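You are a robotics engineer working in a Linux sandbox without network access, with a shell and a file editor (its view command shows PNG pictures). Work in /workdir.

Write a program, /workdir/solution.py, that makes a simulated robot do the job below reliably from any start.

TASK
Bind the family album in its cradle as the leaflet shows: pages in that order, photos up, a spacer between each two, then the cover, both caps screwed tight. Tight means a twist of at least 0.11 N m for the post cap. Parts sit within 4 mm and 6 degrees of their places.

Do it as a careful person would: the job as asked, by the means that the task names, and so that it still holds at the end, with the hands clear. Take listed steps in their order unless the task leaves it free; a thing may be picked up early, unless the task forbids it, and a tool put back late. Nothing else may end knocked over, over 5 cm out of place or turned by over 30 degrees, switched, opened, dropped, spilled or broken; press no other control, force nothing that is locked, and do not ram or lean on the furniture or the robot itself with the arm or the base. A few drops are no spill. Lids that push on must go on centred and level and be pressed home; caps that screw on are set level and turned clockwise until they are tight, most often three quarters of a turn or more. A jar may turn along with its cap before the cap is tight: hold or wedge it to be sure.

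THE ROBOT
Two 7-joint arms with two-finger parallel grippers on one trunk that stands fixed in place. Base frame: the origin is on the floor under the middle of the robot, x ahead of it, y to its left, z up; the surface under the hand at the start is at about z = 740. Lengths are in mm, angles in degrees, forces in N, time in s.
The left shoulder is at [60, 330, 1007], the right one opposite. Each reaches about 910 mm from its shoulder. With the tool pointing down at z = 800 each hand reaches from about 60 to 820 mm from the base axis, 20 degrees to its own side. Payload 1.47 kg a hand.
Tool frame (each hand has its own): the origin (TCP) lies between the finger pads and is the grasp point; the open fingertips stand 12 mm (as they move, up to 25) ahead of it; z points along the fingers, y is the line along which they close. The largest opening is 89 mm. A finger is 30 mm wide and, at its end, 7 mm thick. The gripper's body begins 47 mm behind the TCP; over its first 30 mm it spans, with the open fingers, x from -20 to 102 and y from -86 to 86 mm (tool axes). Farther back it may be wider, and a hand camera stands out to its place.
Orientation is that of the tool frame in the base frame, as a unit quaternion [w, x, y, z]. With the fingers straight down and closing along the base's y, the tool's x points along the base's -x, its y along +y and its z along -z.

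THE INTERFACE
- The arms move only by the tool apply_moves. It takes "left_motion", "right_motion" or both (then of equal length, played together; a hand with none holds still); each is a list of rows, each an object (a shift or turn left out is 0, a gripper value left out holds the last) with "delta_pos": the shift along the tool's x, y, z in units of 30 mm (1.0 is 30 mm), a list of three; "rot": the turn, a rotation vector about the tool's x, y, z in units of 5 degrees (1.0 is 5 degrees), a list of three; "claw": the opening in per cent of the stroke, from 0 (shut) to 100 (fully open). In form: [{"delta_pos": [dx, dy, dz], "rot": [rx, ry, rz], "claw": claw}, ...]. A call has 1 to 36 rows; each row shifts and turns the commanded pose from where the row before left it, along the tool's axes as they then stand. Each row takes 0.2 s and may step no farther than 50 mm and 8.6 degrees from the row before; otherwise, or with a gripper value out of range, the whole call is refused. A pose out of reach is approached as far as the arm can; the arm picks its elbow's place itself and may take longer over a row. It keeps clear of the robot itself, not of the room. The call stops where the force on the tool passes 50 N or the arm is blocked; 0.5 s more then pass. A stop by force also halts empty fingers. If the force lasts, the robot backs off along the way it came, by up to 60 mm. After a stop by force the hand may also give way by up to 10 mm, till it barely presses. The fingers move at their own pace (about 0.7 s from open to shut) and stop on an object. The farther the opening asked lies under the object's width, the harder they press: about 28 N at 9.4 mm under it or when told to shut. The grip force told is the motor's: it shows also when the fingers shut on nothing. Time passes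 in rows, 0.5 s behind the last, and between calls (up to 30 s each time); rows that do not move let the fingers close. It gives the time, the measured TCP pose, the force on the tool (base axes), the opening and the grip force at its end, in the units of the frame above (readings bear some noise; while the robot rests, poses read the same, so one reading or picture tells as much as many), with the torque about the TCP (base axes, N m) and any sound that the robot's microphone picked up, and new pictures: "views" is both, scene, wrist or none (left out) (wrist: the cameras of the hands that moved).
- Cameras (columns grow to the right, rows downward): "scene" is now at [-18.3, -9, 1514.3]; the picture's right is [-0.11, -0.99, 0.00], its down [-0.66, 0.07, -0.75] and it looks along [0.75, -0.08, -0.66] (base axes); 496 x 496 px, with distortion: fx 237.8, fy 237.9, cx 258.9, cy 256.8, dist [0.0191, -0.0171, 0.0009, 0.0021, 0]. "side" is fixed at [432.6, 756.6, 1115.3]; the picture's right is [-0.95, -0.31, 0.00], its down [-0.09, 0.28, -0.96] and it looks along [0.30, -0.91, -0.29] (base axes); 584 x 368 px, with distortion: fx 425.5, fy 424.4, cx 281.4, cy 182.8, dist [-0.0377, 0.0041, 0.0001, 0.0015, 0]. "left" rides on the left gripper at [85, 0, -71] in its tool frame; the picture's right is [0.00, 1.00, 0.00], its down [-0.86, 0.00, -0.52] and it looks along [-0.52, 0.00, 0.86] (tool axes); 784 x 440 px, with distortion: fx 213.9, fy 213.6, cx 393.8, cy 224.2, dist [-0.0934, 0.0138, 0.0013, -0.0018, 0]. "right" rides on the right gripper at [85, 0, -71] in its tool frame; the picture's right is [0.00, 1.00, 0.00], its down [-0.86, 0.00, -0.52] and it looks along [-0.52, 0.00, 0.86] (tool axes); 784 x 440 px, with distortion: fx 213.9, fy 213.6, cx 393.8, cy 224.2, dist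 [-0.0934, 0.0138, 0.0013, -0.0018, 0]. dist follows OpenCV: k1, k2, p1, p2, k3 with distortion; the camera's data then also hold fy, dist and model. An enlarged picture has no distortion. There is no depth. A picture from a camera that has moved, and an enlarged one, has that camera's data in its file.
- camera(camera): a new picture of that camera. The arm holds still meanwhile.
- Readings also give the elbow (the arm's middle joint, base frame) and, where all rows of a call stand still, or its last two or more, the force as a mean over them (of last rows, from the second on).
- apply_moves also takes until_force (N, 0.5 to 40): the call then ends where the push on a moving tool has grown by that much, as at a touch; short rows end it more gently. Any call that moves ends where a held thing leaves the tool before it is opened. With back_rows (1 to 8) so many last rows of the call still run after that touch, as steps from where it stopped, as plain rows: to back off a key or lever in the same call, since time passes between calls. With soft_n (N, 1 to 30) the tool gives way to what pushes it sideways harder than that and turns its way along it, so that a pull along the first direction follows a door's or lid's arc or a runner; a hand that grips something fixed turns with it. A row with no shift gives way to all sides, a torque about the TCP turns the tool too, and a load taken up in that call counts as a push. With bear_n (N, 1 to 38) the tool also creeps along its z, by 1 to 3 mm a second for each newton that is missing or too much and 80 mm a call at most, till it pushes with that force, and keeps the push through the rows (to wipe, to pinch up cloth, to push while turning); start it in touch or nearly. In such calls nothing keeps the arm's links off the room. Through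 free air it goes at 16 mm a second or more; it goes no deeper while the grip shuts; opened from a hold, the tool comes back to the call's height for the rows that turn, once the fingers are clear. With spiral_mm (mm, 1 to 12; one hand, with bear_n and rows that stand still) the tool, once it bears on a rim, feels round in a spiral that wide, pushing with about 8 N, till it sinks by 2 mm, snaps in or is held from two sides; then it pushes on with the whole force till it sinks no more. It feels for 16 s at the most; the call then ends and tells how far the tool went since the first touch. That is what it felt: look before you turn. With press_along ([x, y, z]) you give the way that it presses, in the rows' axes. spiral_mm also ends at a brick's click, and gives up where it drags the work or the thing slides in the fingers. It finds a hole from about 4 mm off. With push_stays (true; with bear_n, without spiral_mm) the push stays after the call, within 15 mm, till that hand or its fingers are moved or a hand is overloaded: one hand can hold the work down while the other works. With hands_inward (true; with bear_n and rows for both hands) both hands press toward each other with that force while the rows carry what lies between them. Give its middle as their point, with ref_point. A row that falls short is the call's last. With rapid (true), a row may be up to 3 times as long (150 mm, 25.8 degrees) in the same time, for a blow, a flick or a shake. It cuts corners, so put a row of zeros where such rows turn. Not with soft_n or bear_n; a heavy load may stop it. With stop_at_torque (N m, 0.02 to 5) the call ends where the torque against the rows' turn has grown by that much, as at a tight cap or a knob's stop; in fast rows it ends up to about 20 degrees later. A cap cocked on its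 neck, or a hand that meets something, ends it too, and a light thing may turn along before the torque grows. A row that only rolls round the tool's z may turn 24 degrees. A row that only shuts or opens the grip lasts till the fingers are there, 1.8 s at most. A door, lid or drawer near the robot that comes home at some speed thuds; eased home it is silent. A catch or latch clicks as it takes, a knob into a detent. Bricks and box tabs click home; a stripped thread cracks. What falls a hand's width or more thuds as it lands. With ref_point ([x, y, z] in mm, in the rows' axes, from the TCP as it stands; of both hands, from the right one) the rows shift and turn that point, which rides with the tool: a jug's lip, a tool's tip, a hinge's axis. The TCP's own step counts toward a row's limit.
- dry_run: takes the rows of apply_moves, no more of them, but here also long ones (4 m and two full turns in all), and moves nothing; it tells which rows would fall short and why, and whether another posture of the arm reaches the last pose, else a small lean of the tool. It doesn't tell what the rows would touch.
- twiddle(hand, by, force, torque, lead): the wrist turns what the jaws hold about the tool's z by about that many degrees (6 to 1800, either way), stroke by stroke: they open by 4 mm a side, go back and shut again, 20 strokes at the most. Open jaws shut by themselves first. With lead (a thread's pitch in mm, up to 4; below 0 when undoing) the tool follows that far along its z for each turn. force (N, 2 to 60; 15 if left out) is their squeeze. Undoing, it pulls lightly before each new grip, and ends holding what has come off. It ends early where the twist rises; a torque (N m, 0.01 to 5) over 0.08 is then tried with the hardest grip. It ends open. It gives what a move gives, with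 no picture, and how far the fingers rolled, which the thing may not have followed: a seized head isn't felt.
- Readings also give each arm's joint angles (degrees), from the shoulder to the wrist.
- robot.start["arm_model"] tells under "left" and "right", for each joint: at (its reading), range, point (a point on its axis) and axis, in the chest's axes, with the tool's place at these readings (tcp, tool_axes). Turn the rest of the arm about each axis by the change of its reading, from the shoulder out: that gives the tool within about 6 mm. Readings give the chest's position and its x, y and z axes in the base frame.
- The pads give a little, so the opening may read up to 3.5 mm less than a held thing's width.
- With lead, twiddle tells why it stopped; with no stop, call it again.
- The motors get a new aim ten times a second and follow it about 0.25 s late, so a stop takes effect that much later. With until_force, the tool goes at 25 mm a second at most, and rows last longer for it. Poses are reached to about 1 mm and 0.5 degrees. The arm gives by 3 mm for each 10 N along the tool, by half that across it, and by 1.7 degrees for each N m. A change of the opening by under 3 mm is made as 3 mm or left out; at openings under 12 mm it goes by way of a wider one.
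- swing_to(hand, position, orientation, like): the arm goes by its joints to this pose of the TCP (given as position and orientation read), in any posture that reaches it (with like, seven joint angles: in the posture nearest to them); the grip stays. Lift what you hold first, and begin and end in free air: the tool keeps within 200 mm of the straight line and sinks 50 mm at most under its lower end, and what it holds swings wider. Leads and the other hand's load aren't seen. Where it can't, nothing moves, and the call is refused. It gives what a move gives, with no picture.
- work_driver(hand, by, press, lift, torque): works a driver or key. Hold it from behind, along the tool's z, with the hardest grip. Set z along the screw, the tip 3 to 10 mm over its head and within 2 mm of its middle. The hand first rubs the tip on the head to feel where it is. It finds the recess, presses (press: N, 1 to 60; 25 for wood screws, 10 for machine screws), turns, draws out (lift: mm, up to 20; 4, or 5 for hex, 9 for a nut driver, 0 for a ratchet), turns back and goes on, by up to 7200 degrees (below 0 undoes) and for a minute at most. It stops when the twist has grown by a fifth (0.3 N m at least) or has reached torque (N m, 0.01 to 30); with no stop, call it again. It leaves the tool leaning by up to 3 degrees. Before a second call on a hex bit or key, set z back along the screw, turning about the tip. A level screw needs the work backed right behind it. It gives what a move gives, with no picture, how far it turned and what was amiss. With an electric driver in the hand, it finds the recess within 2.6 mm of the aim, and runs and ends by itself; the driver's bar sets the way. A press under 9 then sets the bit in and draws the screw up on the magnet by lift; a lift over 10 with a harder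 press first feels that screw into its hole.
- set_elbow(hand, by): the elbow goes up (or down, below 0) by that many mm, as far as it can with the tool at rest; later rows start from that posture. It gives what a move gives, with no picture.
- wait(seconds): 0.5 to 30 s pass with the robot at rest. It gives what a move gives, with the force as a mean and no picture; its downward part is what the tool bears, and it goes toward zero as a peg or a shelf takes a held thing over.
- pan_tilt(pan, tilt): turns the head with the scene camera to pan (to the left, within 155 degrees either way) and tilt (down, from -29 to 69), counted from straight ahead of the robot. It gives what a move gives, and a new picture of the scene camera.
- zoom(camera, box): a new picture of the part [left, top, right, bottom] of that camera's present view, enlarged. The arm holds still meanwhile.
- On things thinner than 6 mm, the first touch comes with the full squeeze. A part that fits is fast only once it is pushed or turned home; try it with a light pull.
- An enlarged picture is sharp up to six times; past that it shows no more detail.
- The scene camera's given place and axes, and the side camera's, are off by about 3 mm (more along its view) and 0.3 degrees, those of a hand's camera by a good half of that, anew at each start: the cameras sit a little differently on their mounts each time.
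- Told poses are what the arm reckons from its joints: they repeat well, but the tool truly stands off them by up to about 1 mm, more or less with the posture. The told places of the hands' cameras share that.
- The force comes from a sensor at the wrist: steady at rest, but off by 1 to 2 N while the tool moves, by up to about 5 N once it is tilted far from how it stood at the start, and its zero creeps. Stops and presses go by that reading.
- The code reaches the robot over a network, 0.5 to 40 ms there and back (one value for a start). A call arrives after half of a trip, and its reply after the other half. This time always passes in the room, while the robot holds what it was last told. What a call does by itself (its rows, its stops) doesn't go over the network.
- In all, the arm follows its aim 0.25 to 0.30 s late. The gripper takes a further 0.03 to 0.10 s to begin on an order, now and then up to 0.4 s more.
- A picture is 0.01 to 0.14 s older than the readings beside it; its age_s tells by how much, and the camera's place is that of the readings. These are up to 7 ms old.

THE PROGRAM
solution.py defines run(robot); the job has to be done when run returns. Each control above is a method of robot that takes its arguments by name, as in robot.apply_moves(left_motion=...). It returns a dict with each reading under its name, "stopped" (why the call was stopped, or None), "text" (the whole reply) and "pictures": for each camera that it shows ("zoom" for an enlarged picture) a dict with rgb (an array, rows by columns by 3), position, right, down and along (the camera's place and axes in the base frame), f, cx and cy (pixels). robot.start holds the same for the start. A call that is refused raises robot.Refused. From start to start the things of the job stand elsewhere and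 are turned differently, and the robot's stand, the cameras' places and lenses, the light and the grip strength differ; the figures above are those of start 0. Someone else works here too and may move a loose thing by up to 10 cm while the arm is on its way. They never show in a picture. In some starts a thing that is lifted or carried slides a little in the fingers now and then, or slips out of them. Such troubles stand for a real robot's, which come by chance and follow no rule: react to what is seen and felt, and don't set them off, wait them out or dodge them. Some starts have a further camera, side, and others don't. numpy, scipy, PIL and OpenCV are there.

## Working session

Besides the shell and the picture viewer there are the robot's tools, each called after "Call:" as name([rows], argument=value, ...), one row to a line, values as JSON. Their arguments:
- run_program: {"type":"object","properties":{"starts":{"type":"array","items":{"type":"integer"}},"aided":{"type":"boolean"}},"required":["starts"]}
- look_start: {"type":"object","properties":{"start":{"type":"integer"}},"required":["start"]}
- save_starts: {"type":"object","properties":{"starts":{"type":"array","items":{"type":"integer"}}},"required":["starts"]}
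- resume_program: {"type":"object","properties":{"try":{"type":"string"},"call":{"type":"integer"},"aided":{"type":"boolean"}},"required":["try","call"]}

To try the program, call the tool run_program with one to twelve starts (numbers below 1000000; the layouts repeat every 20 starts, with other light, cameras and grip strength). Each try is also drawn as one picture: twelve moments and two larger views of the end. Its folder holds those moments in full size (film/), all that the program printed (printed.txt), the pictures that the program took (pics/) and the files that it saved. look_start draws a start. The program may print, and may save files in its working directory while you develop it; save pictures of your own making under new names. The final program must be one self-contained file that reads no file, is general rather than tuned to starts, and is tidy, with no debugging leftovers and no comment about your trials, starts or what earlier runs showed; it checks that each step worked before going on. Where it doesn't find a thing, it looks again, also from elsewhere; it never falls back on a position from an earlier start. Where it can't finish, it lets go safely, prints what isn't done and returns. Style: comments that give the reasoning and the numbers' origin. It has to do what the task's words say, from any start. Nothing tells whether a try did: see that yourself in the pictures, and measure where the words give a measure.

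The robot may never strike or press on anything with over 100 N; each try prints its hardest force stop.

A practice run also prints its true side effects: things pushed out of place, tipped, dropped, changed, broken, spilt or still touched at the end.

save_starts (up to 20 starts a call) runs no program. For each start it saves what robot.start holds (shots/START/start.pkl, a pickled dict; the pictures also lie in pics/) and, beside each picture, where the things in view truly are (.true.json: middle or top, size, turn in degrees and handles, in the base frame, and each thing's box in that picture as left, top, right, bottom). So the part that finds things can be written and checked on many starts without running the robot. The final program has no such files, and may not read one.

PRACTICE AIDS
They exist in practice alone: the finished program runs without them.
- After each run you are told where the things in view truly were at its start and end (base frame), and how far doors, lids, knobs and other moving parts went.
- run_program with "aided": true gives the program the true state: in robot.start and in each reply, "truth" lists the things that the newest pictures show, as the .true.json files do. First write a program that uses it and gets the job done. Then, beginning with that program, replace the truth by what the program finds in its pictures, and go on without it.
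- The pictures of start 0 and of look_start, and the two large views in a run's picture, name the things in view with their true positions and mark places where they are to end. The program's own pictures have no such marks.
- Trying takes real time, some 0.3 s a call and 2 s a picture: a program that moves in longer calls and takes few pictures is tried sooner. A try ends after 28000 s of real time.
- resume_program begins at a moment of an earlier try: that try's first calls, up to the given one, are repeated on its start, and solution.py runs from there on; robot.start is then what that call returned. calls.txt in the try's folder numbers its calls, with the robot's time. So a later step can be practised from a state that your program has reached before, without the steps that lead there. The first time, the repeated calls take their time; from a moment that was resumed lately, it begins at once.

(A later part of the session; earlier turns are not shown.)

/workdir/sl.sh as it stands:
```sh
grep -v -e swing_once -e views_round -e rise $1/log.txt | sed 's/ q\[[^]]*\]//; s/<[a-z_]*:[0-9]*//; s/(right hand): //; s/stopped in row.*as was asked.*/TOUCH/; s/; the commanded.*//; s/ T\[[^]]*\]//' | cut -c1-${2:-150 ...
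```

Call:
run_program(starts=[442,443,444,445,446,447,448,449,450,451])

```text
start 442: the program ran to its end; ended at 1353 s after 786 calls; force stops 0; side effects: none; picture: runs/093_start442/film.png
truly, at the start (base frame, mm): album page middle [430.0, -271.0, 840.0], turned -9.0 degrees; spacer strip middle [522.0, 335.0, 756.0], turned -90.0 degrees; album page middle [513.0, -285.0, 840.0], turned -9.0 degrees; spacer strip middle [522.0, 280.0, 756.0], turned -90.0 degrees; album page middle [389.0, -264.0, 840.0], turned -9.0 degrees; spacer strip middle [522.0, 225.0, 756.0], turned -90.0 degrees; album page middle [473.0, -278.0, 840.0], turned -9.0 degrees; album cover middle [548.0, -291.0, 840.0], turned 170.0 degrees; post cap middle [432.0, 315.0, 750.0], turned 90.0 degrees; post cap middle [432.0, 245.0, 750.0], turned 90.0 degrees; album back middle [510.0, 20.0, 800.0], turned -90.0 degrees; binding cradle middle [510.0, 20.0, 765.0], turned -90.0 degrees; page rack middle [466.0, -277.0, 758.0], turned -99.0 degrees; binding tray middle [500.0, 280.0, 747.0], turned -90.0 degrees; album leaflet middle [790.0, 53.0, 873.0], turned -106.0 degrees
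truly, at the end (base frame, mm): album page middle [509.0, 21.0, 790.0], turned -90.0 degrees; spacer strip middle [510.0, 99.0, 801.0], turned -89.0 degrees; album page middle [510.0, 21.0, 795.0], turned -89.0 degrees; spacer strip middle [510.0, 99.0, 791.0], turned -90.0 degrees; album page middle [511.0, 21.0, 800.0], turned -89.0 degrees; spacer strip middle [510.0, 99.0, 796.0], turned -89.0 degrees; album page middle [304.0, 79.0, 741.0], turned -60.0 degrees; album cover middle [509.0, 21.0, 804.0], turned -89.0 degrees; post cap middle [469.0, 99.0, 813.0], turned -5.0 degrees; post cap middle [549.0, 99.0, 813.0], turned 43.0 degrees; page rack middle [466.0, -280.0, 758.0], turned -99.0 degrees; binding tray middle [500.0, 280.0, 747.0], turned -90.0 degrees
plan {3: 1.1554582864769432}
page 4: the right hand did not get to [ 489.  -59. 1131.]: DROPPED 3 at 1.16
the cover: the right hand did not get to [ 489.  -59. 1131.]: stopped in row 10 (right hand): the held thing left the tool; the commanded pose is now the measured one
The album is bound.

start 443: the program ran to its end; ended at 598 s after 382 calls; force stops 0; side effects: album page yellow on the floor; picture: runs/093_start443/film.png
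truly, at the start (base frame, mm): album page middle [493.0, -163.0, 840.0], turned -10.0 degrees; spacer strip middle [572.0, 435.0, 756.0], turned -90.0 degrees; album page middle [576.0, -178.0, 840.0], turned -10.0 degrees; spacer strip middle [572.0, 380.0, 756.0], turned -90.0 degrees; album page middle [452.0, -156.0, 840.0], turned -10.0 degrees; spacer strip middle [572.0, 325.0, 756.0], turned -90.0 degrees; album page middle [536.0, -171.0, 840.0], turned -10.0 degrees; album cover middle [611.0, -184.0, 840.0], turned 169.0 degrees; post cap middle [482.0, 415.0, 750.0], turned 90.0 degrees; post cap middle [482.0, 345.0, 750.0], turned 90.0 degrees; page rack middle [529.0, -170.0, 758.0], turned -100.0 degrees; album back middle [560.0, 120.0, 800.0], turned -90.0 degrees; binding cradle middle [560.0, 120.0, 765.0], turned -90.0 degrees
truly, at the end (base frame, mm): album page middle [560.0, 113.0, 791.0], turned -89.0 degrees; spacer strip middle [560.0, 192.0, 792.0], turned -89.0 degrees; album page middle [560.0, 112.0, 796.0], turned -89.0 degrees; spacer strip middle [559.0, 192.0, 797.0], turned -89.0 degrees; album page middle [560.0, 113.0, 801.0], turned -89.0 degrees; spacer strip middle [559.0, 191.0, 802.0], turned -89.0 degrees; album page middle [469.0, -432.0, 1.0], turned 150.0 degrees; album cover middle [611.0, -184.0, 840.0], turned -10.0 degrees; post cap middle [482.0, 415.0, 750.0], turned 90.0 degrees; post cap middle [482.0, 345.0, 750.0], turned 90.0 degrees; binding tray middle [550.0, 380.0, 747.0], turned -90.0 degrees
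plan {3: 1.0920201224708086}
page 4: the right hand did not get to [ 490.  -59. 1131.]: DROPPED 3 at 1.09
page 4: it is not where it was seen
page 4: it has fallen and cannot be seen
page 4: it has fallen and cannot be seen
page 4: it has fallen and cannot be seen
page 4: it has fallen and cannot be seen
page 4: it has fallen and cannot be seen
page 4: it has fallen and cannot be seen
Not done: page 4; the cover; squaring the album in its cradle; the far cap; the near cap; the last check of the album's place

start 444: the program ran to its end; ended at 519 s after 354 calls; force stops 0; side effects: album page yellow on the floor; picture: runs/093_start444/film.png
truly, at the start (base frame, mm): album page middle [603.0, -221.0, 840.0], turned 8.0 degrees; spacer strip middle [699.0, 377.0, 756.0], turned -99.0 degrees; album page middle [686.0, -210.0, 840.0], turned 8.0 degrees; spacer strip middle [691.0, 323.0, 756.0], turned -99.0 degrees; album page middle [562.0, -227.0, 840.0], turned 8.0 degrees; spacer strip middle [682.0, 269.0, 756.0], turned -99.0 degrees; album page middle [646.0, -216.0, 840.0], turned 8.0 degrees; album cover middle [722.0, -205.0, 840.0], turned -173.0 degrees; post cap middle [607.0, 372.0, 750.0], turned 81.0 degrees; post cap middle [581.0, 314.0, 750.0], turned 28.0 degrees; album back middle [660.0, 70.0, 800.0], turned -90.0 degrees; binding cradle middle [660.0, 70.0, 765.0], turned -90.0 degrees
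truly, at the end (base frame, mm): album page middle [660.0, 60.0, 791.0], turned -89.0 degrees; spacer strip middle [660.0, 139.0, 802.0], turned -89.0 degrees; album page middle [660.0, 60.0, 796.0], turned -89.0 degrees; spacer strip middle [660.0, 139.0, 792.0], turned -89.0 degrees; album page middle [661.0, 61.0, 801.0], turned -89.0 degrees; spacer strip middle [660.0, 138.0, 797.0], turned -89.0 degrees; album page middle [373.0, -58.0, 1.0], turned -6.0 degrees; album cover middle [722.0, -205.0, 840.0], turned 8.0 degrees; post cap middle [607.0, 372.0, 750.0], turned 81.0 degrees; post cap middle [581.0, 314.0, 750.0], turned 28.0 degrees
plan {3: 1.483908306875837}
page 4: the right hand did not get to [ 500.  -59. 1133.]: DROPPED 3 at 1.48
page 4: it has fallen and cannot be seen
page 4: it has fallen and cannot be seen
page 4: it has fallen and cannot be seen
page 4: it has fallen and cannot be seen
page 4: it has fallen and cannot be seen
page 4: it has fallen and cannot be seen
page 4: it has fallen and cannot be seen
Not done: page 4; the cover; squaring the album in its cradle; the far cap; the near cap; the last check of the album's place

start 445: the program ran to its end; ended at 254 s after 169 calls; force stops 0; side effects: none; picture: runs/093_start445/film.png
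truly, at the start (base frame, mm): album page middle [546.0, -373.0, 840.0], turned 1.0 degrees; spacer strip middle [602.0, 233.0, 756.0], turned -93.0 degrees; album page middle [630.0, -371.0, 840.0], turned 1.0 degrees; spacer strip middle [599.0, 178.0, 756.0], turned -93.0 degrees; album page middle [504.0, -374.0, 840.0], turned 1.0 degrees; spacer strip middle [597.0, 123.0, 756.0], turned -93.0 degrees; album page middle [589.0, -372.0, 840.0], turned 1.0 degrees; album cover middle [665.0, -370.0, 840.0], turned -179.0 degrees; post cap middle [498.0, 205.0, 750.0], turned 91.0 degrees; post cap middle [505.0, 135.0, 750.0], turned -169.0 degrees; album back middle [610.0, -80.0, 800.0], turned -90.0 degrees; binding cradle middle [610.0, -80.0, 765.0], turned -90.0 degrees; binding tray middle [577.0, 179.0, 747.0], turned -93.0 degrees
truly, at the end (base frame, mm): album page middle [610.0, -87.0, 791.0], turned -89.0 degrees; spacer strip middle [602.0, 233.0, 756.0], turned -93.0 degrees; album page middle [620.0, -373.0, 840.0], turned -179.0 degrees; spacer strip middle [599.0, 178.0, 756.0], turned -93.0 degrees; album page middle [504.0, -374.0, 840.0], turned 1.0 degrees; spacer strip middle [609.0, -9.0, 792.0], turned -89.0 degrees; album page middle [589.0, -372.0, 840.0], turned 1.0 degrees; album cover middle [665.0, -370.0, 840.0], turned 4.0 degrees; post cap middle [498.0, 205.0, 750.0], turned 91.0 degrees; post cap middle [505.0, 135.0, 750.0], turned -169.0 degrees; page rack middle [582.0, -372.0, 758.0], turned -89.0 degrees
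plan {3: 1.1884173810990737}
page 2: the right hand did not get to [ 624. -395.  978.]: stopped in row 5 (right hand): the held thing left the tool; the commanded pose is now the measured one
page 2: the fingers met something beside it
page 2: the fingers met something beside it
page 2: the fingers met something beside it
page 2: the fingers met something beside it
page 2: the fingers met something beside it
page 2: the fingers met something beside it
page 2: the fingers met something beside it
Not done: page 2; spacer 2; page 3; spacer 3; page 4; the cover; squaring the album in its cradle; the far cap; the near cap; the last check of the album's place

start 446: the program ran to its end; ended at 266 s after 174 calls; force stops 0; side effects: album page pink on the floor; picture: runs/093_start446/film.png
truly, at the start (base frame, mm): album page middle [635.0, -300.0, 840.0], turned -5.0 degrees; spacer strip middle [724.0, 283.0, 756.0], turned -91.0 degrees; album page middle [718.0, -307.0, 840.0], turned -5.0 degrees; spacer strip middle [724.0, 228.0, 756.0], turned -91.0 degrees; album page middle [593.0, -297.0, 840.0], turned -5.0 degrees; spacer strip middle [723.0, 173.0, 756.0], turned -91.0 degrees; album page middle [678.0, -304.0, 840.0], turned -5.0 degrees; album cover middle [754.0, -310.0, 840.0], turned 174.0 degrees; post cap middle [634.0, 264.0, 750.0], turned 89.0 degrees; post cap middle [633.0, 194.0, 750.0], turned 89.0 degrees; album back middle [710.0, -30.0, 800.0], turned -90.0 degrees; binding cradle middle [710.0, -30.0, 765.0], turned -90.0 degrees; page rack middle [671.0, -303.0, 758.0], turned -95.0 degrees; binding tray middle [702.0, 228.0, 747.0], turned -91.0 degrees
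truly, at the end (base frame, mm): album page middle [173.0, -186.0, 42.0], turned -34.0 degrees; spacer strip middle [724.0, 283.0, 756.0], turned -91.0 degrees; album page middle [718.0, -307.0, 840.0], turned -5.0 degrees; spacer strip middle [724.0, 228.0, 756.0], turned -91.0 degrees; album page middle [593.0, -297.0, 840.0], turned -5.0 degrees; spacer strip middle [723.0, 173.0, 756.0], turned -91.0 degrees; album page middle [678.0, -304.0, 840.0], turned -5.0 degrees; album cover middle [754.0, -310.0, 840.0], turned 1.0 degrees; post cap middle [634.0, 264.0, 750.0], turned 89.0 degrees; post cap middle [633.0, 194.0, 750.0], turned 89.0 degrees
plan {0: 1.581502704638255}
page 1: the right hand did not get to [ 500.  -59. 1132.]: DROPPED 0 at 1.58
page 1: it has fallen and cannot be seen
page 1: it has fallen and cannot be seen
page 1: it has fallen and cannot be seen
page 1: it has fallen and cannot be seen
page 1: it has fallen and cannot be seen
page 1: it has fallen and cannot be seen
page 1: it has fallen and cannot be seen
Not done: page 1; spacer 1; page 2; spacer 2; page 3; spacer 3; page 4; the cover; squaring the album in its cradle; the far cap; the near cap; the last check of the album's place

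start 447: the program ran to its end; ended at 1219 s after 723 calls; force stops 0; side effects: none; picture: runs/093_start447/film.png
truly, at the start (base frame, mm): album page middle [605.0, -192.0, 840.0], turned 7.0 degrees; spacer strip middle [678.0, 436.0, 756.0], turned -101.0 degrees; album page middle [689.0, -183.0, 840.0], turned 7.0 degrees; spacer strip middle [668.0, 382.0, 756.0], turned -101.0 degrees; album page middle [563.0, -197.0, 840.0], turned 7.0 degrees; spacer strip middle [658.0, 328.0, 756.0], turned -101.0 degrees; album page middle [648.0, -187.0, 840.0], turned 7.0 degrees; album cover middle [724.0, -178.0, 840.0], turned -174.0 degrees; post cap middle [587.0, 441.0, 750.0], turned 64.0 degrees; post cap middle [564.0, 379.0, 750.0], turned -120.0 degrees; page rack middle [641.0, -188.0, 758.0], turned -83.0 degrees; album back middle [660.0, 120.0, 800.0], turned -90.0 degrees
truly, at the end (base frame, mm): album page middle [658.0, 121.0, 790.0], turned -90.0 degrees; spacer strip middle [658.0, 200.0, 796.0], turned -89.0 degrees; album page middle [658.0, 121.0, 795.0], turned -90.0 degrees; spacer strip middle [658.0, 200.0, 801.0], turned -89.0 degrees; album page middle [658.0, 122.0, 800.0], turned -89.0 degrees; spacer strip middle [659.0, 199.0, 791.0], turned -90.0 degrees; album page middle [658.0, 122.0, 804.0], turned -89.0 degrees; album cover middle [658.0, 122.0, 806.0], turned -89.0 degrees; post cap middle [618.0, 199.0, 813.0], turned 31.0 degrees; post cap middle [698.0, 200.0, 813.0], turned -147.0 degrees
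plan {3: 1.5377609313321154}
page 1: the right hand did not get to [ 612. -216.  977.]: stopped in row 5 (right hand): the held thing left the tool; the commanded pose is now the measured one
page 4: the right hand did not get to [ 500.  -59. 1133.]: DROPPED 3 at 1.54
The album is bound.

start 448: the program ran to its end; ended at 864 s after 540 calls; force stops 0; side effects: none; picture: runs/093_start448/film.png
truly, at the start (base frame, mm): album page middle [579.0, -292.0, 840.0], turned 25.0 degrees; spacer strip middle [710.0, 329.0, 756.0], turned -99.0 degrees; album page middle [656.0, -257.0, 840.0], turned 25.0 degrees; spacer strip middle [701.0, 275.0, 756.0], turned -99.0 degrees; album page middle [541.0, -310.0, 840.0], turned 25.0 degrees; spacer strip middle [692.0, 220.0, 756.0], turned -99.0 degrees; album page middle [619.0, -274.0, 840.0], turned 25.0 degrees; album cover middle [688.0, -242.0, 840.0], turned -156.0 degrees; post cap middle [618.0, 323.0, 750.0], turned 81.0 degrees; post cap middle [607.0, 254.0, 750.0], turned 81.0 degrees; page rack middle [612.0, -277.0, 758.0], turned -65.0 degrees; album back middle [660.0, 20.0, 800.0], turned -90.0 degrees; binding cradle middle [660.0, 20.0, 765.0], turned -90.0 degrees
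truly, at the end (base frame, mm): album page middle [658.0, 22.0, 790.0], turned -90.0 degrees; spacer strip middle [659.0, 100.0, 796.0], turned -90.0 degrees; album page middle [658.0, 22.0, 795.0], turned -90.0 degrees; spacer strip middle [659.0, 100.0, 801.0], turned -90.0 degrees; album page middle [658.0, 22.0, 800.0], turned -90.0 degrees; spacer strip middle [659.0, 100.0, 791.0], turned -90.0 degrees; album page middle [658.0, 22.0, 804.0], turned -90.0 degrees; album cover middle [659.0, 22.0, 806.0], turned -90.0 degrees; post cap middle [618.0, 99.0, 813.0], turned 33.0 degrees; post cap middle [698.0, 100.0, 813.0], turned 42.0 degrees
plan {1: 1.115099854459541}
page 2: the right hand did not get to [ 500.  -59. 1134.]: DROPPED 1 at 1.12
page 3: it is not where it was seen
The album is bound.

start 449: the program ran to its end; ended at 855 s after 537 calls; force stops 0; side effects: none; picture: runs/093_start449/film.png
truly, at the start (base frame, mm): album page middle [445.0, -256.0, 840.0], turned -4.0 degrees; spacer strip middle [560.0, 331.0, 756.0], turned -101.0 degrees; album page middle [529.0, -263.0, 840.0], turned -4.0 degrees; spacer strip middle [549.0, 277.0, 756.0], turned -101.0 degrees; album page middle [403.0, -253.0, 840.0], turned -4.0 degrees; spacer strip middle [539.0, 223.0, 756.0], turned -101.0 degrees; album page middle [489.0, -260.0, 840.0], turned -4.0 degrees; album cover middle [565.0, -266.0, 840.0], turned 175.0 degrees; post cap middle [467.0, 328.0, 750.0], turned 79.0 degrees; post cap middle [455.0, 259.0, 750.0], turned 79.0 degrees; album back middle [510.0, 20.0, 800.0], turned -90.0 degrees; binding cradle middle [510.0, 20.0, 765.0], turned -90.0 degrees; page rack middle [481.0, -259.0, 758.0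], turned -94.0 degrees; binding tray middle [528.0, 281.0, 747.0], turned -101.0 degrees
truly, at the end (base frame, mm): album page middle [509.0, 20.0, 790.0], turned -91.0 degrees; spacer strip middle [510.0, 99.0, 801.0], turned -90.0 degrees; album page middle [510.0, 21.0, 795.0], turned -90.0 degrees; spacer strip middle [511.0, 99.0, 796.0], turned -90.0 degrees; album page middle [509.0, 21.0, 800.0], turned -90.0 degrees; spacer strip middle [511.0, 99.0, 791.0], turned -90.0 degrees; album page middle [510.0, 21.0, 804.0], turned -90.0 degrees; album cover middle [510.0, 21.0, 806.0], turned -90.0 degrees; post cap middle [470.0, 99.0, 813.0], turned 8.0 degrees; post cap middle [550.0, 98.0, 813.0], turned 24.0 degrees; page rack middle [481.0, -259.0, 758.0], turned -94.0 degrees
plan {1: 0.8658213045580032}
page 2: the right hand did not get to [ 536. -286. 1147.]: DROPPED 1 at 0.87
page 2: the fingers met something beside it
The album is bound.

start 450: the program ran to its end; ended at 991 s after 641 calls; force stops 0; side effects: none; picture: runs/093_start450/film.png
truly, at the start (base frame, mm): album page middle [488.0, -243.0, 840.0], turned 17.0 degrees; spacer strip middle [544.0, 378.0, 756.0], turned -94.0 degrees; album page middle [568.0, -219.0, 840.0], turned 17.0 degrees; spacer strip middle [540.0, 323.0, 756.0], turned -94.0 degrees; album page middle [447.0, -255.0, 840.0], turned 17.0 degrees; spacer strip middle [537.0, 268.0, 756.0], turned -94.0 degrees; album page middle [529.0, -231.0, 840.0], turned 17.0 degrees; album cover middle [602.0, -209.0, 840.0], turned -164.0 degrees; post cap middle [453.0, 364.0, 750.0], turned 86.0 degrees; post cap middle [448.0, 294.0, 750.0], turned 86.0 degrees; page rack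 middle [522.0, -233.0, 758.0], turned -73.0 degrees; album back middle [560.0, 70.0, 800.0], turned -90.0 degrees; binding cradle middle [560.0, 70.0, 765.0], turned -90.0 degrees; binding tray middle [518.0, 325.0, 747.0], turned -94.0 degrees
truly, at the end (base frame, mm): album page middle [559.0, 71.0, 790.0], turned -90.0 degrees; spacer strip middle [560.0, 150.0, 796.0], turned -90.0 degrees; album page middle [559.0, 71.0, 795.0], turned -90.0 degrees; spacer strip middle [559.0, 150.0, 801.0], turned -90.0 degrees; album page middle [559.0, 72.0, 800.0], turned -90.0 degrees; spacer strip middle [560.0, 150.0, 791.0], turned -91.0 degrees; album page middle [559.0, 72.0, 804.0], turned -90.0 degrees; album cover middle [560.0, 72.0, 806.0], turned -90.0 degrees; post cap middle [599.0, 149.0, 813.0], turned 51.0 degrees; post cap middle [519.0, 149.0, 813.0], turned 38.0 degrees; binding tray middle [518.0, 324.0, 747.0], turned -94.0 degrees
truly, parts that move: brown carton front bottom flap turns from 90 (shut) to 0 (open) degrees: 0 at the start, 0 to 0 on the way, 0 at the end
plan {1: 1.1188498469230779}
page 2: the right hand did not get to [ 490.  -59. 1131.]: DROPPED 1 at 1.12
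page 2: it is not in the right hand
page 2: the fingers met something beside it
page 2: it is not in the right hand
page 3: it is not where it was seen
page 4: it is not where it was seen
the near cap: it is not where it was
The album is bound.

start 451: the program ran to its end; ended at 612 s after 398 calls; force stops 0; side effects: album cover on the floor; gift napkin on the floor; gift napkin was pushed out of place; picture: runs/093_start451/film.png
truly, at the start (base frame, mm): album page middle [483.0, -146.0, 840.0], turned -1.0 degrees; spacer strip middle [557.0, 434.0, 756.0], turned -93.0 degrees; album page middle [567.0, -147.0, 840.0], turned -1.0 degrees; spacer strip middle [554.0, 379.0, 756.0], turned -93.0 degrees; album page middle [441.0, -145.0, 840.0], turned -1.0 degrees; spacer strip middle [551.0, 325.0, 756.0], turned -93.0 degrees; album page middle [526.0, -146.0, 840.0], turned -1.0 degrees; album cover middle [602.0, -148.0, 840.0], turned 178.0 degrees; post cap middle [451.0, 433.0, 750.0], turned -115.0 degrees; post cap middle [462.0, 349.0, 750.0], turned 87.0 degrees; album back middle [560.0, 120.0, 800.0], turned -90.0 degrees; binding cradle middle [560.0, 120.0, 765.0], turned -90.0 degrees; page rack middle [519.0, -146.0, 758.0], turned -91.0 degrees; binding tray middle [532.0, 381.0, 747.0], turned -93.0 degrees
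truly, at the end (base frame, mm): album page middle [560.0, 110.0, 791.0], turned -89.0 degrees; spacer strip middle [560.0, 188.0, 802.0], turned -89.0 degrees; album page middle [560.0, 109.0, 796.0], turned -89.0 degrees; spacer strip middle [559.0, 187.0, 797.0], turned -89.0 degrees; album page middle [560.0, 109.0, 801.0], turned -89.0 degrees; spacer strip middle [559.0, 187.0, 792.0], turned -89.0 degrees; album page middle [560.0, 109.0, 804.0], turned -89.0 degrees; album cover middle [411.0, -870.0, 1.0], turned 89.0 degrees; post cap middle [451.0, 433.0, 750.0], turned -115.0 degrees; post cap middle [462.0, 349.0, 750.0], turned 87.0 degrees; binding tray middle [532.0, 381.0, 747.0], turned -93.0 degrees
plan {4: 0.7605258936360194}
the cover: the right hand did not get to [ 602. -225. 1147.]: DROPPED 4 at 0.76
the right hand did not get to [ 601. -225. 1217.]: 15 mm and 0 degrees short
the cover: the right hand did not get to [ -321. -1021.   845.]: 159 mm and 0 degrees short
the right hand did not get to [-273. -934. 1040.]: 63 mm and 0 degrees short
the cover: it has fallen and cannot be seen
the cover: it has fallen and cannot be seen
the cover: it is not where it was seen
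the cover: it has fallen and cannot be seen
the cover: it has fallen and cannot be seen
the cover: it has fallen and cannot be seen
Not done: the cover; squaring the album in its cradle; the far cap; the near cap; the last check of the album's place
```

```bash
cd /workdir && awk '/DROPPED/{f=1} f' runs/093_start442/log.txt | grep -v -e swing_once -e views_round -e 'rise:' | sed 's/ q\[[^]]*\]//; s/_dropcall:[0-9]*<//; s/(right hand): //; s/stopped in row.*as was asked.*/TOUCH/; s/; the commanded.*//; s/ T\[[^]]*\]//' | grep -e '#' -e left | cut -c1-190 | head -90
```

```text
   #50 attempt: TROUBLE page 4 the right hand did not get to [ 489.  -59. 1131.]: DROPPED 3 at 1.16
   #55 see_stray: 5 0.56 p[ 365.52 -203.28  775.44] r[-25.8   3.2 162. ] tilt 18.04
   #55 right_way_round: 1.00 0.65 0.91 0.34
   #55 see_stray: p[ 365.52 -203.28  775.44] r[ 22.7 160.5  -3.2] [-0.91  0.27 -0.31] [ 0.3  -0.08 -0.95]
   #55 feel_edge: 274.30 233.55
   #55 slide: p[ 298.5 -203.6  771. ] r[127.3 127.3   0.2] [ 0.   0.5 -0.5]
   #59 see_stray: 4 0.54 p[ 295.2  -203.35  747.78] r[  0.2  -5.1 -11.8] tilt 5.08
   #59 right_way_round: 1.00 0.65 0.36 0.96
   #59 see_stray: p[ 295.2  -203.35  747.78] r[ 18.  174.    0.3] [-0.98  0.2  -0.09] [ 0.09 -0.01 -1.  ]
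   #59 slide: p[297.2 -30.  766.2] r[-127.2 -127.2   -0. ] [ 0.4 -1.6  4.7]
   #62 see_stray: 3 0.62 p[295.37 -39.71 744.77] r[-178.8   19.3    0.7] tilt 0.50
   #62 right_way_round: 0.65 1.00 0.29 0.96
   #62 see_stray: p[295.37 -39.71 744.77] r[ -19.3 -178.5   -0.3] [-0.98  0.21  0.01] [-0.01  0.   -1.  ]
   #62 slide: p[323.8 -39.4 765.9] r[127.3 127.3   0. ] [-2.1  0.8  4.7]
   #65 see_stray: 3 0.61 p[323.2  -39.93 746.35] r[178.8 -19.5  -0.1] tilt 0.13
   #65 right_way_round: 0.65 1.00 0.29 0.95
   #65 see_stray: p[323.2  -39.93 746.35] r[ -19.5 -178.9    0.2] [-0.98  0.22  0.  ] [-0. -0. -1.]
   #66 locate: pass_sheet 0.58 0.85 p[ 517.88  -38.25 1024.69] r[-69.5 -69.5 -68.8] moved p[-9.67 -2.62 -0.13] r[-0.  -0.   0.1]
   #67 find_posts: 0.73 0.97 p[510.24  89.07 814.77] r[0.  0.  1.3]
   #68 locate: see_holes 0.69 0.96 p[510.54  90.17 833.4 ] r[-8.9 -0.2  1. ] moved p[-0.44  0.66  0.27] r[-0. -0. -0.]
   #68 see_holes: 1.00 p[-0.42  0.65  0.69] r[ 0.  0. -0.]
   #69 locate: see_holes 0.76 0.96 p[510.66  89.31 821.16] r[-8.9 -0.2  1. ] moved p[ 0.46  0.   -0.28] r[ 0.  -0.  -0.1]
   #69 see_holes: 1.00 p[ 0.45 -0.02  0.15] r[ 0.   0.  -0.1]
   #69 line_up: 0.45
   #69 thread: [ 0.06  0.01 -0.09]
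   #70 locate: check_stack 0.71 1.00 p[509.52  88.17 806.3 ] r[-0.   0.4  1.3] moved p[-0.73 -0.88  1.3 ] r[-0.   0.4  0. ]
   #71 reach_into_rack: 0.82 1.00 [ 548.58 -289.95  930.91] 0.60 [0.11] the cover
356 t551 r carry:273 p[460.3, -160.0, 1143.8] F[0.3, 1.1, -0.6] w0.0 g21  stopped in row 10 the held thing left the tool
   #71 attempt: TROUBLE the cover the right hand did not get to [ 489.  -59. 1131.]: stopped in row 10 the held thing left the tool
   #76 see_stray: 5 0.55 p[ 492.65 -111.33  790.41] r[  17.3   27.4 -106.1] tilt 27.87
   #76 right_way_round: 1.00 0.65 0.18 1.01
   #76 see_stray: p[ 492.65 -111.33  790.41] r[-125.9  -90.6  -20.5] [0.32 0.84 0.43] [-0.03  0.47 -0.88]
   #76 slide: p[ 302.8 -109.1  764.2] r[126.9 127.2   1.1] [4.5 0.6 7.3]
   #80 see_stray: 4 0.52 p[399.99 -82.55 772.93] r[-21.7 -26.8 103.6] tilt 29.81
   #85 see_stray: 5 0.57 p[399.72 -82.72 774.8 ] r[-22.  -27.9 103.6] tilt 30.74
   #85 right_way_round: 1.00 0.65 0.93 0.41
   #85 see_stray: p[399.72 -82.72 774.8 ] r[ 94.2 126.2  34. ] [-0.28  0.96 -0.01] [ 0.49  0.13 -0.86]
   #85 slide: p[298.2 -12.4 767.8] r[-127.2 -127.2   -0. ] [0.9 0.3 1.5]
   #88 see_stray: 3 0.50 p[381.33 -66.29 770.78] r[ 21.6 -17.7 -73.5] tilt 25.96
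   #92 see_stray: 4 0.56 p[381.47 -64.63 766.29] r[-127.    95.8  -20.7] tilt 24.51
   #92 right_way_round: 0.65 0.99 0.25 0.93
   #92 see_stray: p[381.47 -64.63 766.29] r[ 98.2 130.1  28.4] [-0.27  0.96  0.  ] [ 0.4   0.12 -0.91]
   #92 slide: p[ 303.4 -110.6  764.1] r[127.1 127.1   1.3] [5.  3.1 9.1]
   #96 see_stray: 4 0.54 p[381.39 -66.3  769.45] r[-18.2 -23.6 103.4] tilt 25.79
   #100 see_stray: 4 0.55 p[381.45 -66.11 770.33] r[ 98.1 128.6  28.5] tilt 25.46
   #100 right_way_round: 0.65 0.99 0.92 0.23
   #100 see_stray: p[381.45 -66.11 770.33] r[ 98.1 128.6  28.5] [-0.26  0.96 -0.01] [ 0.42  0.1  -0.9 ]
   #100 slide: p[301.  -65.9 764.2] r[127.1 127.1   0.5] [ 3.5 -0.1  5. ]
   #104 see_stray: 4 0.53 p[380.52 -66.22 769.81] r[-125.9   95.7  -21.6] tilt 25.61
   #104 right_way_round: 0.65 0.99 0.33 0.93
   #104 see_stray: p[380.52 -66.22 769.81] r[ 98.  129.   29.4] [-0.27  0.96  0.  ] [ 0.42  0.12 -0.9 ]
   #104 slide: p[300.2   3.8 768.6] r[127.6 126.7   0.5] [ 2.  -1.8  5.8]
   #107 see_stray: 3 0.52 p[320.8   -7.3  749.18] r[-152.2   85.    -0.7] tilt 5.69
   #107 right_way_round: 0.65 1.00 0.43 0.68
   #107 see_stray: p[320.8   -7.3  749.18] r[ 87.4 156.5   8.9] [-0.53  0.85  0.04] [ 0.06  0.08 -1.  ]
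   #107 slide: p[298.5 -29.8 768.7] r[127.6 126.8   0.7] [1.6 2.8 4. ]
   #110 see_stray: 3 0.51 p[296.05 -33.98 742.43] r[-155.4   88.6    1.7] tilt 1.57
   #110 right_way_round: 0.65 0.99 0.26 0.83
   #110 see_stray: p[296.05 -33.98 742.43] r[ -88.6 -155.4   -1.7] [-0.51  0.86  0.03] [-0.01  0.03 -1.  ]
   #110 slide: p[386.9 -72.2 767.1] r[ -82.4 -159.5   -0. ] [-0.5 -1.7  4.3]
   #113 see_stray: 3 0.52 p[314.55  -5.45 747.33] r[177.7 -18.1   2.6] tilt 2.11
   #113 right_way_round: 0.65 0.97 0.36 0.86
   #113 see_stray: p[314.55  -5.45 747.33] r[ 18.1 177.4  -2.1] [-0.98  0.2  -0.03] [ 0.03 -0.03 -1.  ]
   #113 slide: p[323.2  -4.2 768.7] r[127.1 127.5  -0.2] [-2.2  1.4  4.1]
   #116 see_stray: 3 0.53 p[323.35  -4.67 748.13] r[177.  -17.3   1.2] tilt 2.26
   #116 right_way_round: 0.65 0.99 0.28 0.82
   #116 see_stray: p[323.35  -4.67 748.13] r[ 17.5 178.3  -3.3] [-0.98  0.19 -0.02] [ 0.01 -0.04 -1.  ]
   #117 locate: pass_sheet 0.58 0.83 p[ 517.37  -38.79 1025.29] r[-69.7 -68.  -68. ] moved p[-9.13 -3.73  0.22] r[-0.  -0.   1.4]
   #118 find_posts: 0.74 1.00 p[510.51  91.31 815.49] r[0.  0.  1.1]
   #119 locate: see_holes 0.76 0.98 p[510.02  93.34 833.4 ] r[-9.2 -0.3  1.3] moved p[ 0.05  1.6  -0.14] r[-0.   0.  -0.1]
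   #119 see_holes: 1.00 p[ 0.1   1.64 -0.14] r[ 0.   0.  -0.1]
   #120 locate: see_holes 0.72 0.95 p[510.49  91.23 822.48] r[-9.2 -0.3  1.1] moved p[-0.08 -0.45 -0.08] r[ 0.   0.  -0.2]
   #120 see_holes: 1.00 p[-0.04 -0.22  0.04] r[ 0.  0. -0.]
   #120 line_up: 0.23
   #120 thread: [ 0.   -0.02  0.  ]
   #121 locate: check_stack 0.81 1.00 p[509.28  89.28 807.03] r[ 0.  -1.7  1.2] moved p[-1.27 -2.01 -0.97] r[ 0.  -1.7  0.1]
   #122 locate: see_album 0.76 0.94 p[511.09  12.32 808.  ] r[  0.   0. -89.] moved p[-1.02  0.16  0.  ] r[ 0.   0.  -0.3]
   #122 locate: square_up 0.82 1.00 p[510.97  98.56 790.  ] r[0.  0.  0.2] moved p[ 1.31 -6.77  0.  ] r[ 0.   0.  -0.7]
   #122 square_up: p[-1.21 -8.25 25.  ] r[0.  0.  0.7]
   #123 locate: see_album 0.75 0.94 p[511.63  20.49 808.  ] r[  0.    0.  -89.6] moved p[-8.16  0.68  0.  ] r[ 0.   0.  -0.5]
   #123 locate: square_up 0.87 1.00 p[511.09  98.57 790.  ] r[0.  0.  0.2] moved p[  0.03 -14.91   0.  ] r[ 0.   0.  -0.3]
   #123 square_up: p[-0.03 -0.09 25.  ] r[0.  0.  0.3]
   #124 see_caps: 0.91 1.00 [432.26 245.25 756.  ]
   #124 see_caps: 0.91 1.00 [432.33 315.11 756.  ]
   #124 see_caps: 0.17 0.56 [391.82 309.98 751.  ]
   #124 see_caps: 0.17 0.53 [416.33 251.27 756.  ]
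   #124 locate: find_parts 0.79 0.81 p[501.32 280.1  755.  ] r[ 0.   0.  -0.2] moved p[0.   0.29 0.  ] r[0.  0.  0.2]
   #125 find_upright_cap: 0.80 0.49 0.01 p[432.26 244.55 756.  ] r[0. 0. 0.] p[432.26 242.25 756.  ] r[ 0.  0. 90.]
   #126 locate: see_cap_face 0.87 0.78 p[432.67 245.06 756.  ] r[0. 0. 0.] moved p[0.42 0.52 0.  ] r[0. 0. 0.]
   #126 pick: 7.93
```

View /workdir/runs/093_start442/film.png

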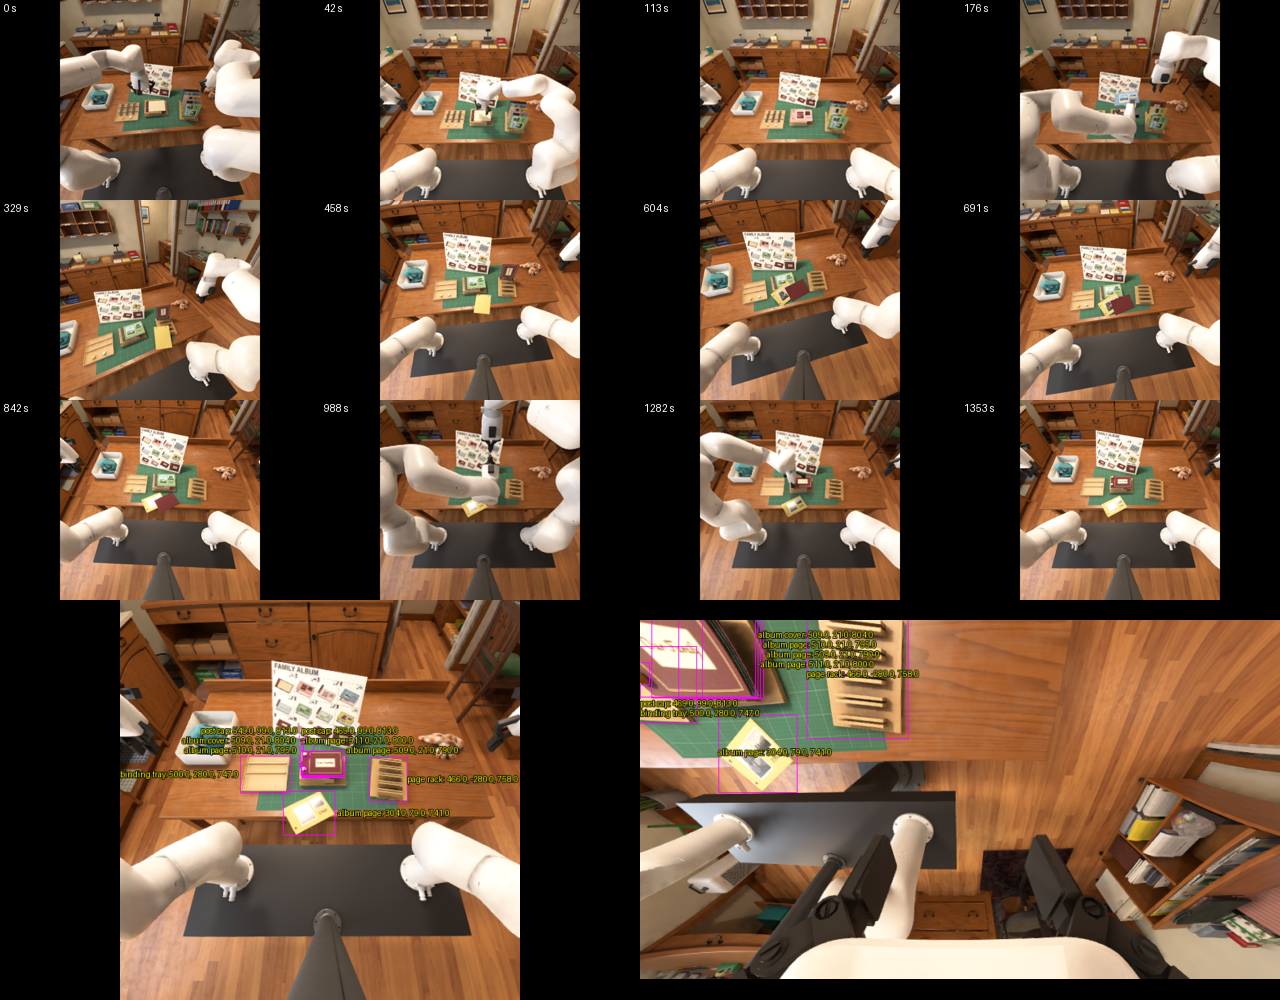

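```bash
cd /workdir && ls runs/093_start442/*.jpg | sed -n '66,80p' | tr '\n' ' '; cat tile.py; d=runs/093_start442; python tile.py v/a.png 3 0.6 $d/070_*.jpg $d/072_*.jpg $d/077_*.jpg $d/086_*.jpg $d/105_*.jpg $d/118_*.jpg
```

```text
runs/093_start442/066_pass_sheet.jpg runs/093_start442/067_see_posts.jpg runs/093_start442/068_see_holes.jpg runs/093_start442/069_see_holes.jpg runs/093_start442/070_check_stack.jpg runs/093_start442/071_reach_into_rack.jpg runs/093_start442/072_views_round.jpg runs/093_start442/073_views_round.jpg runs/093_start442/074_views_round.jpg runs/093_start442/075_views_round.jpg runs/093_start442/076_views_round.jpg runs/093_start442/077_views_round.jpg runs/093_start442/078_views_round.jpg runs/093_start442/079_views_round.jpg runs/093_start442/080_views_round.jpg import cv2,sys,numpy as np
# tile.py out ncols scale files...
out=sys.argv[1]; nc=int(sys.argv[2]); sc=float(sys.argv[3])
ims=[]
for f in sys.argv[4:]:
    im=cv2.imread(f)
    if sc!=1: im=cv2.resize(im,None,fx=sc,fy=sc,interpolation=cv2.INTER_AREA if sc<1 else cv2.INTER_CUBIC)
    cv2.putText(im,'/'.join(f.split('/')[-1:])[:-4],(3,14),0,0.5,(0,255,255),1)
    ims.append(im)
h=max(i.shape[0] for i in ims); w=max(i.shape[1] for i in ims)
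ims=[cv2.copyMakeBorder(i,0,h-i.shape[0],0,w-i.shape[1],0) for i in ims]
while len(ims)%nc: ims.append(np.zeros_like(ims[0]))
cv2.imwrite(out,np.vstack([np.hstack(ims[i:i+nc]) for i in range(0,len(ims),nc)]))
```

```bash
cd /workdir && cat > s3.sh <<'E'
# s3.sh run pattern n : compact log from pattern on
awk -v p="$2" '$0~p{f=1} f' $1/log.txt | grep -v -e swing_once -e views_round -e 'rise:' -e unload | sed 's/ q\[[^]]*\]//; s/_dropcall:[0-9]*<//; s/(right hand): //; s/stopped in row.*as was asked.*/TOUCH/; s/; the commanded.*//; s/ T\[[^]]*\]//' | cut -c1-${4:-170} | head -${3:-50}
E
sh s3.sh runs/093_start445 'left the tool' 48; grep -B6 'left the tool' runs/093_start445/log.txt | head -7 | cut -c1-200;  ls runs/093_start445/*.jpg | tail -32 | tr '\n' ' ' | sed 's/runs.093_start445.//g'
```

```text
102 t150 r carry:273 p[624.1, -394.7, 975.5] F[0.0, -0.1, -0.4] w0.0 g21  stopped in row 5 the held thing left the tool
   #25 attempt: TROUBLE page 2 the right hand did not get to [ 624. -395.  978.]: stopped in row 5 the held thing left the tool
108 t160 r reach_into_rack:1113 p[603.0, -395.6, 1010.0] F[0.1, -0.2, -0.3] w17.9 g0   
   #26 reach_into_rack: 0.74 0.72 [ 618.13 -372.69  929.6 ] 2.74 [0.05 0.64 0.4 ] page 2
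110 t162 r reach_into_rack:1130 p[619.4, -397.6, 966.7] F[0.1, 0.1, -0.2] w17.9 g0   
111 t164 r reach_into_rack:1131 p[618.7, -397.8, 946.8] F[-0.3, -0.7, 0.8] w17.9 g0  TOUCH
   #26 attempt: TROUBLE page 2 the fingers met something beside it
117 t174 r reach_into_rack:1113 p[583.9, -398.0, 1008.7] F[-0.4, 0.4, -0.1] w17.9 g0   
   #27 reach_into_rack: 0.64 0.94 [ 618.05 -372.34  929.75] -0.80 [0.06 0.68 0.41] page 2
119 t176 r reach_into_rack:1130 p[617.4, -397.8, 967.5] F[0.1, -0.2, 0.8] w17.9 g0   
120 t178 r reach_into_rack:1131 p[617.3, -397.5, 947.4] F[0.1, -0.3, 0.6] w17.9 g0  TOUCH
   #27 attempt: TROUBLE page 2 the fingers met something beside it
126 t187 r reach_into_rack:1113 p[583.5, -397.7, 1007.1] F[0.1, 0.1, 0.4] w17.9 g0   
   #28 reach_into_rack: 0.71 0.92 [ 617.91 -372.16  930.33] -1.38 [0.07 0.7  0.43] page 2
128 t189 r reach_into_rack:1130 p[616.3, -397.3, 966.0] F[0.2, 0.1, 0.0] w17.9 g0   
129 t191 r reach_into_rack:1131 p[617.9, -397.4, 947.6] F[0.2, 0.3, 1.0] w17.9 g0  TOUCH
   #28 attempt: TROUBLE page 2 the fingers met something beside it
135 t201 r reach_into_rack:1113 p[583.2, -397.8, 1006.1] F[0.0, 0.5, -0.2] w17.9 g0   
   #29 reach_into_rack: 0.73 0.92 [ 617.52 -372.24  930.32] -1.40 [0.07 0.7  0.41] page 2
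137 t203 r reach_into_rack:1130 p[616.0, -397.4, 966.9] F[0.1, -0.3, -0.4] w17.9 g0   
138 t205 r reach_into_rack:1131 p[617.1, -397.6, 947.6] F[0.1, -0.2, 1.0] w17.9 g0  TOUCH
   #29 attempt: TROUBLE page 2 the fingers met something beside it
144 t216 r reach_into_rack:1113 p[583.8, -397.7, 1006.9] F[0.0, 0.1, -0.3] w17.9 g0   
   #30 reach_into_rack: 0.77 0.92 [ 617.72 -372.53  930.13] -1.33 [0.05 0.67 0.43] page 2
146 t218 r reach_into_rack:1130 p[617.0, -397.1, 966.4] F[0.5, -0.1, -0.6] w17.9 g0   
147 t220 r reach_into_rack:1131 p[617.5, -398.0, 947.6] F[0.1, 0.0, 1.5] w17.9 g0  TOUCH
   #30 attempt: TROUBLE page 2 the fingers met something beside it
153 t230 r reach_into_rack:1113 p[583.3, -397.9, 1007.3] F[-0.2, 0.0, -0.1] w17.9 g0   
   #31 reach_into_rack: 0.76 0.94 [ 617.57 -372.09  930.29] -1.45 [0.07 0.69 0.41] page 2
155 t232 r reach_into_rack:1130 p[616.4, -397.2, 966.2] F[0.2, -0.5, 0.2] w17.9 g0   
156 t234 r reach_into_rack:1131 p[617.8, -397.2, 947.8] F[0.0, 0.1, 0.7] w17.9 g0  TOUCH
   #31 attempt: TROUBLE page 2 the fingers met something beside it
162 t244 r reach_into_rack:1113 p[583.1, -398.5, 1006.6] F[0.0, 0.1, -0.5] w17.9 g0   
   #32 reach_into_rack: 0.76 0.92 [ 617.57 -372.4   930.19] -1.55 [0.07 0.69 0.42] page 2
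164 t246 r reach_into_rack:1130 p[615.3, -397.3, 966.8] F[-0.1, 0.1, -0.6] w17.9 g0   
165 t248 r reach_into_rack:1131 p[616.6, -397.5, 947.9] F[0.1, 0.1, 0.4] w17.9 g0  TOUCH
   #32 attempt: TROUBLE page 2 the fingers met something beside it
96 t142 r _dropcall:1868<reach_into_rack:1113 p[596.5, -386.5, 1008.0] q[-7, 3, 0, 110, 2, 55, -100] F[-0.4, -0.1, -0.5] T[0.01, -0.09, 0.01] w17.6 g0   
   #25 reach_into_rack: 0.72 0.94 [ 636.92 -369.53  930.62] 5.24 [0.01 0.68 0.52] page 2
98 t144 r _dropcall:1868<reach_into_rack:1130 p[639.2, -395.0, 966.2] q[-6, 22, 0, 88, 0, 71, -98] F[-0.3, 0.0, -0.1] T[-0.01, -0.04, 0.0] w17.6 g0   
99 t147 r _dropcall:1868<reach_into_rack:1131 p[637.1, -394.9, 931.7] q[-6, 23, 0, 92, 0, 65, -98] F[0.1, -0.1, -0.2] T[0.0, 0.02, 0.01] w17.6 g0   
100 t148 r _dropcall:1868<draw_sheet:1142 p[623.9, -394.9, 932.9] q[-6, 21, 0, 96, 0, 64, -98] F[0.2, 0.5, -0.5] T[-0.08, 0.04, 0.0] w7.0 g0   
101 t149 r _dropcall:1868<draw_sheet:1143 p[623.9, -394.8, 932.6] q[-6, 20, 0, 96, 0, 64, -98] F[0.5, 0.6, -0.5] T[-0.09, -0.04, -0.02] w1.9 g24   
102 t150 r _dropcall:1868<carry:273 p[624.1, -394.7, 975.5] q[-7, 19, 0, 91, 0, 70, -98] F[0.0, -0.1, -0.4] T[0.0, 0.01, 0.0] w0.0 g21  stopped in row 5 (right hand): the held thing left the tool; the
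001_overviews.jpg 002_see_leaflet.jpg 003_overviews.jpg 004_overviews.jpg 005_calibrate.jpg 006_calibrate.jpg 007_calibrate.jpg 008_calibrate.jpg 009_calibrate.jpg 010_calibrate.jpg 011_overviews.jpg 012_see_rack.jpg 013_reach_into_rack.jpg 014_pass_sheet.jpg 015_see_posts.jpg 016_see_holes.jpg 017_see_holes.jpg 018_check_stack.jpg 019_find_parts.jpg 020_take_spacer.jpg 021_see_posts.jpg 022_see_held_spacer.jpg 023_see_held_spacer.jpg 024_check_stack.jpg 025_reach_into_rack.jpg 026_reach_into_rack.jpg 027_reach_into_rack.jpg 028_reach_into_rack.jpg 029_reach_into_rack.jpg 030_reach_into_rack.jpg 031_reach_into_rack.jpg 032_reach_into_rack.jpg 
```

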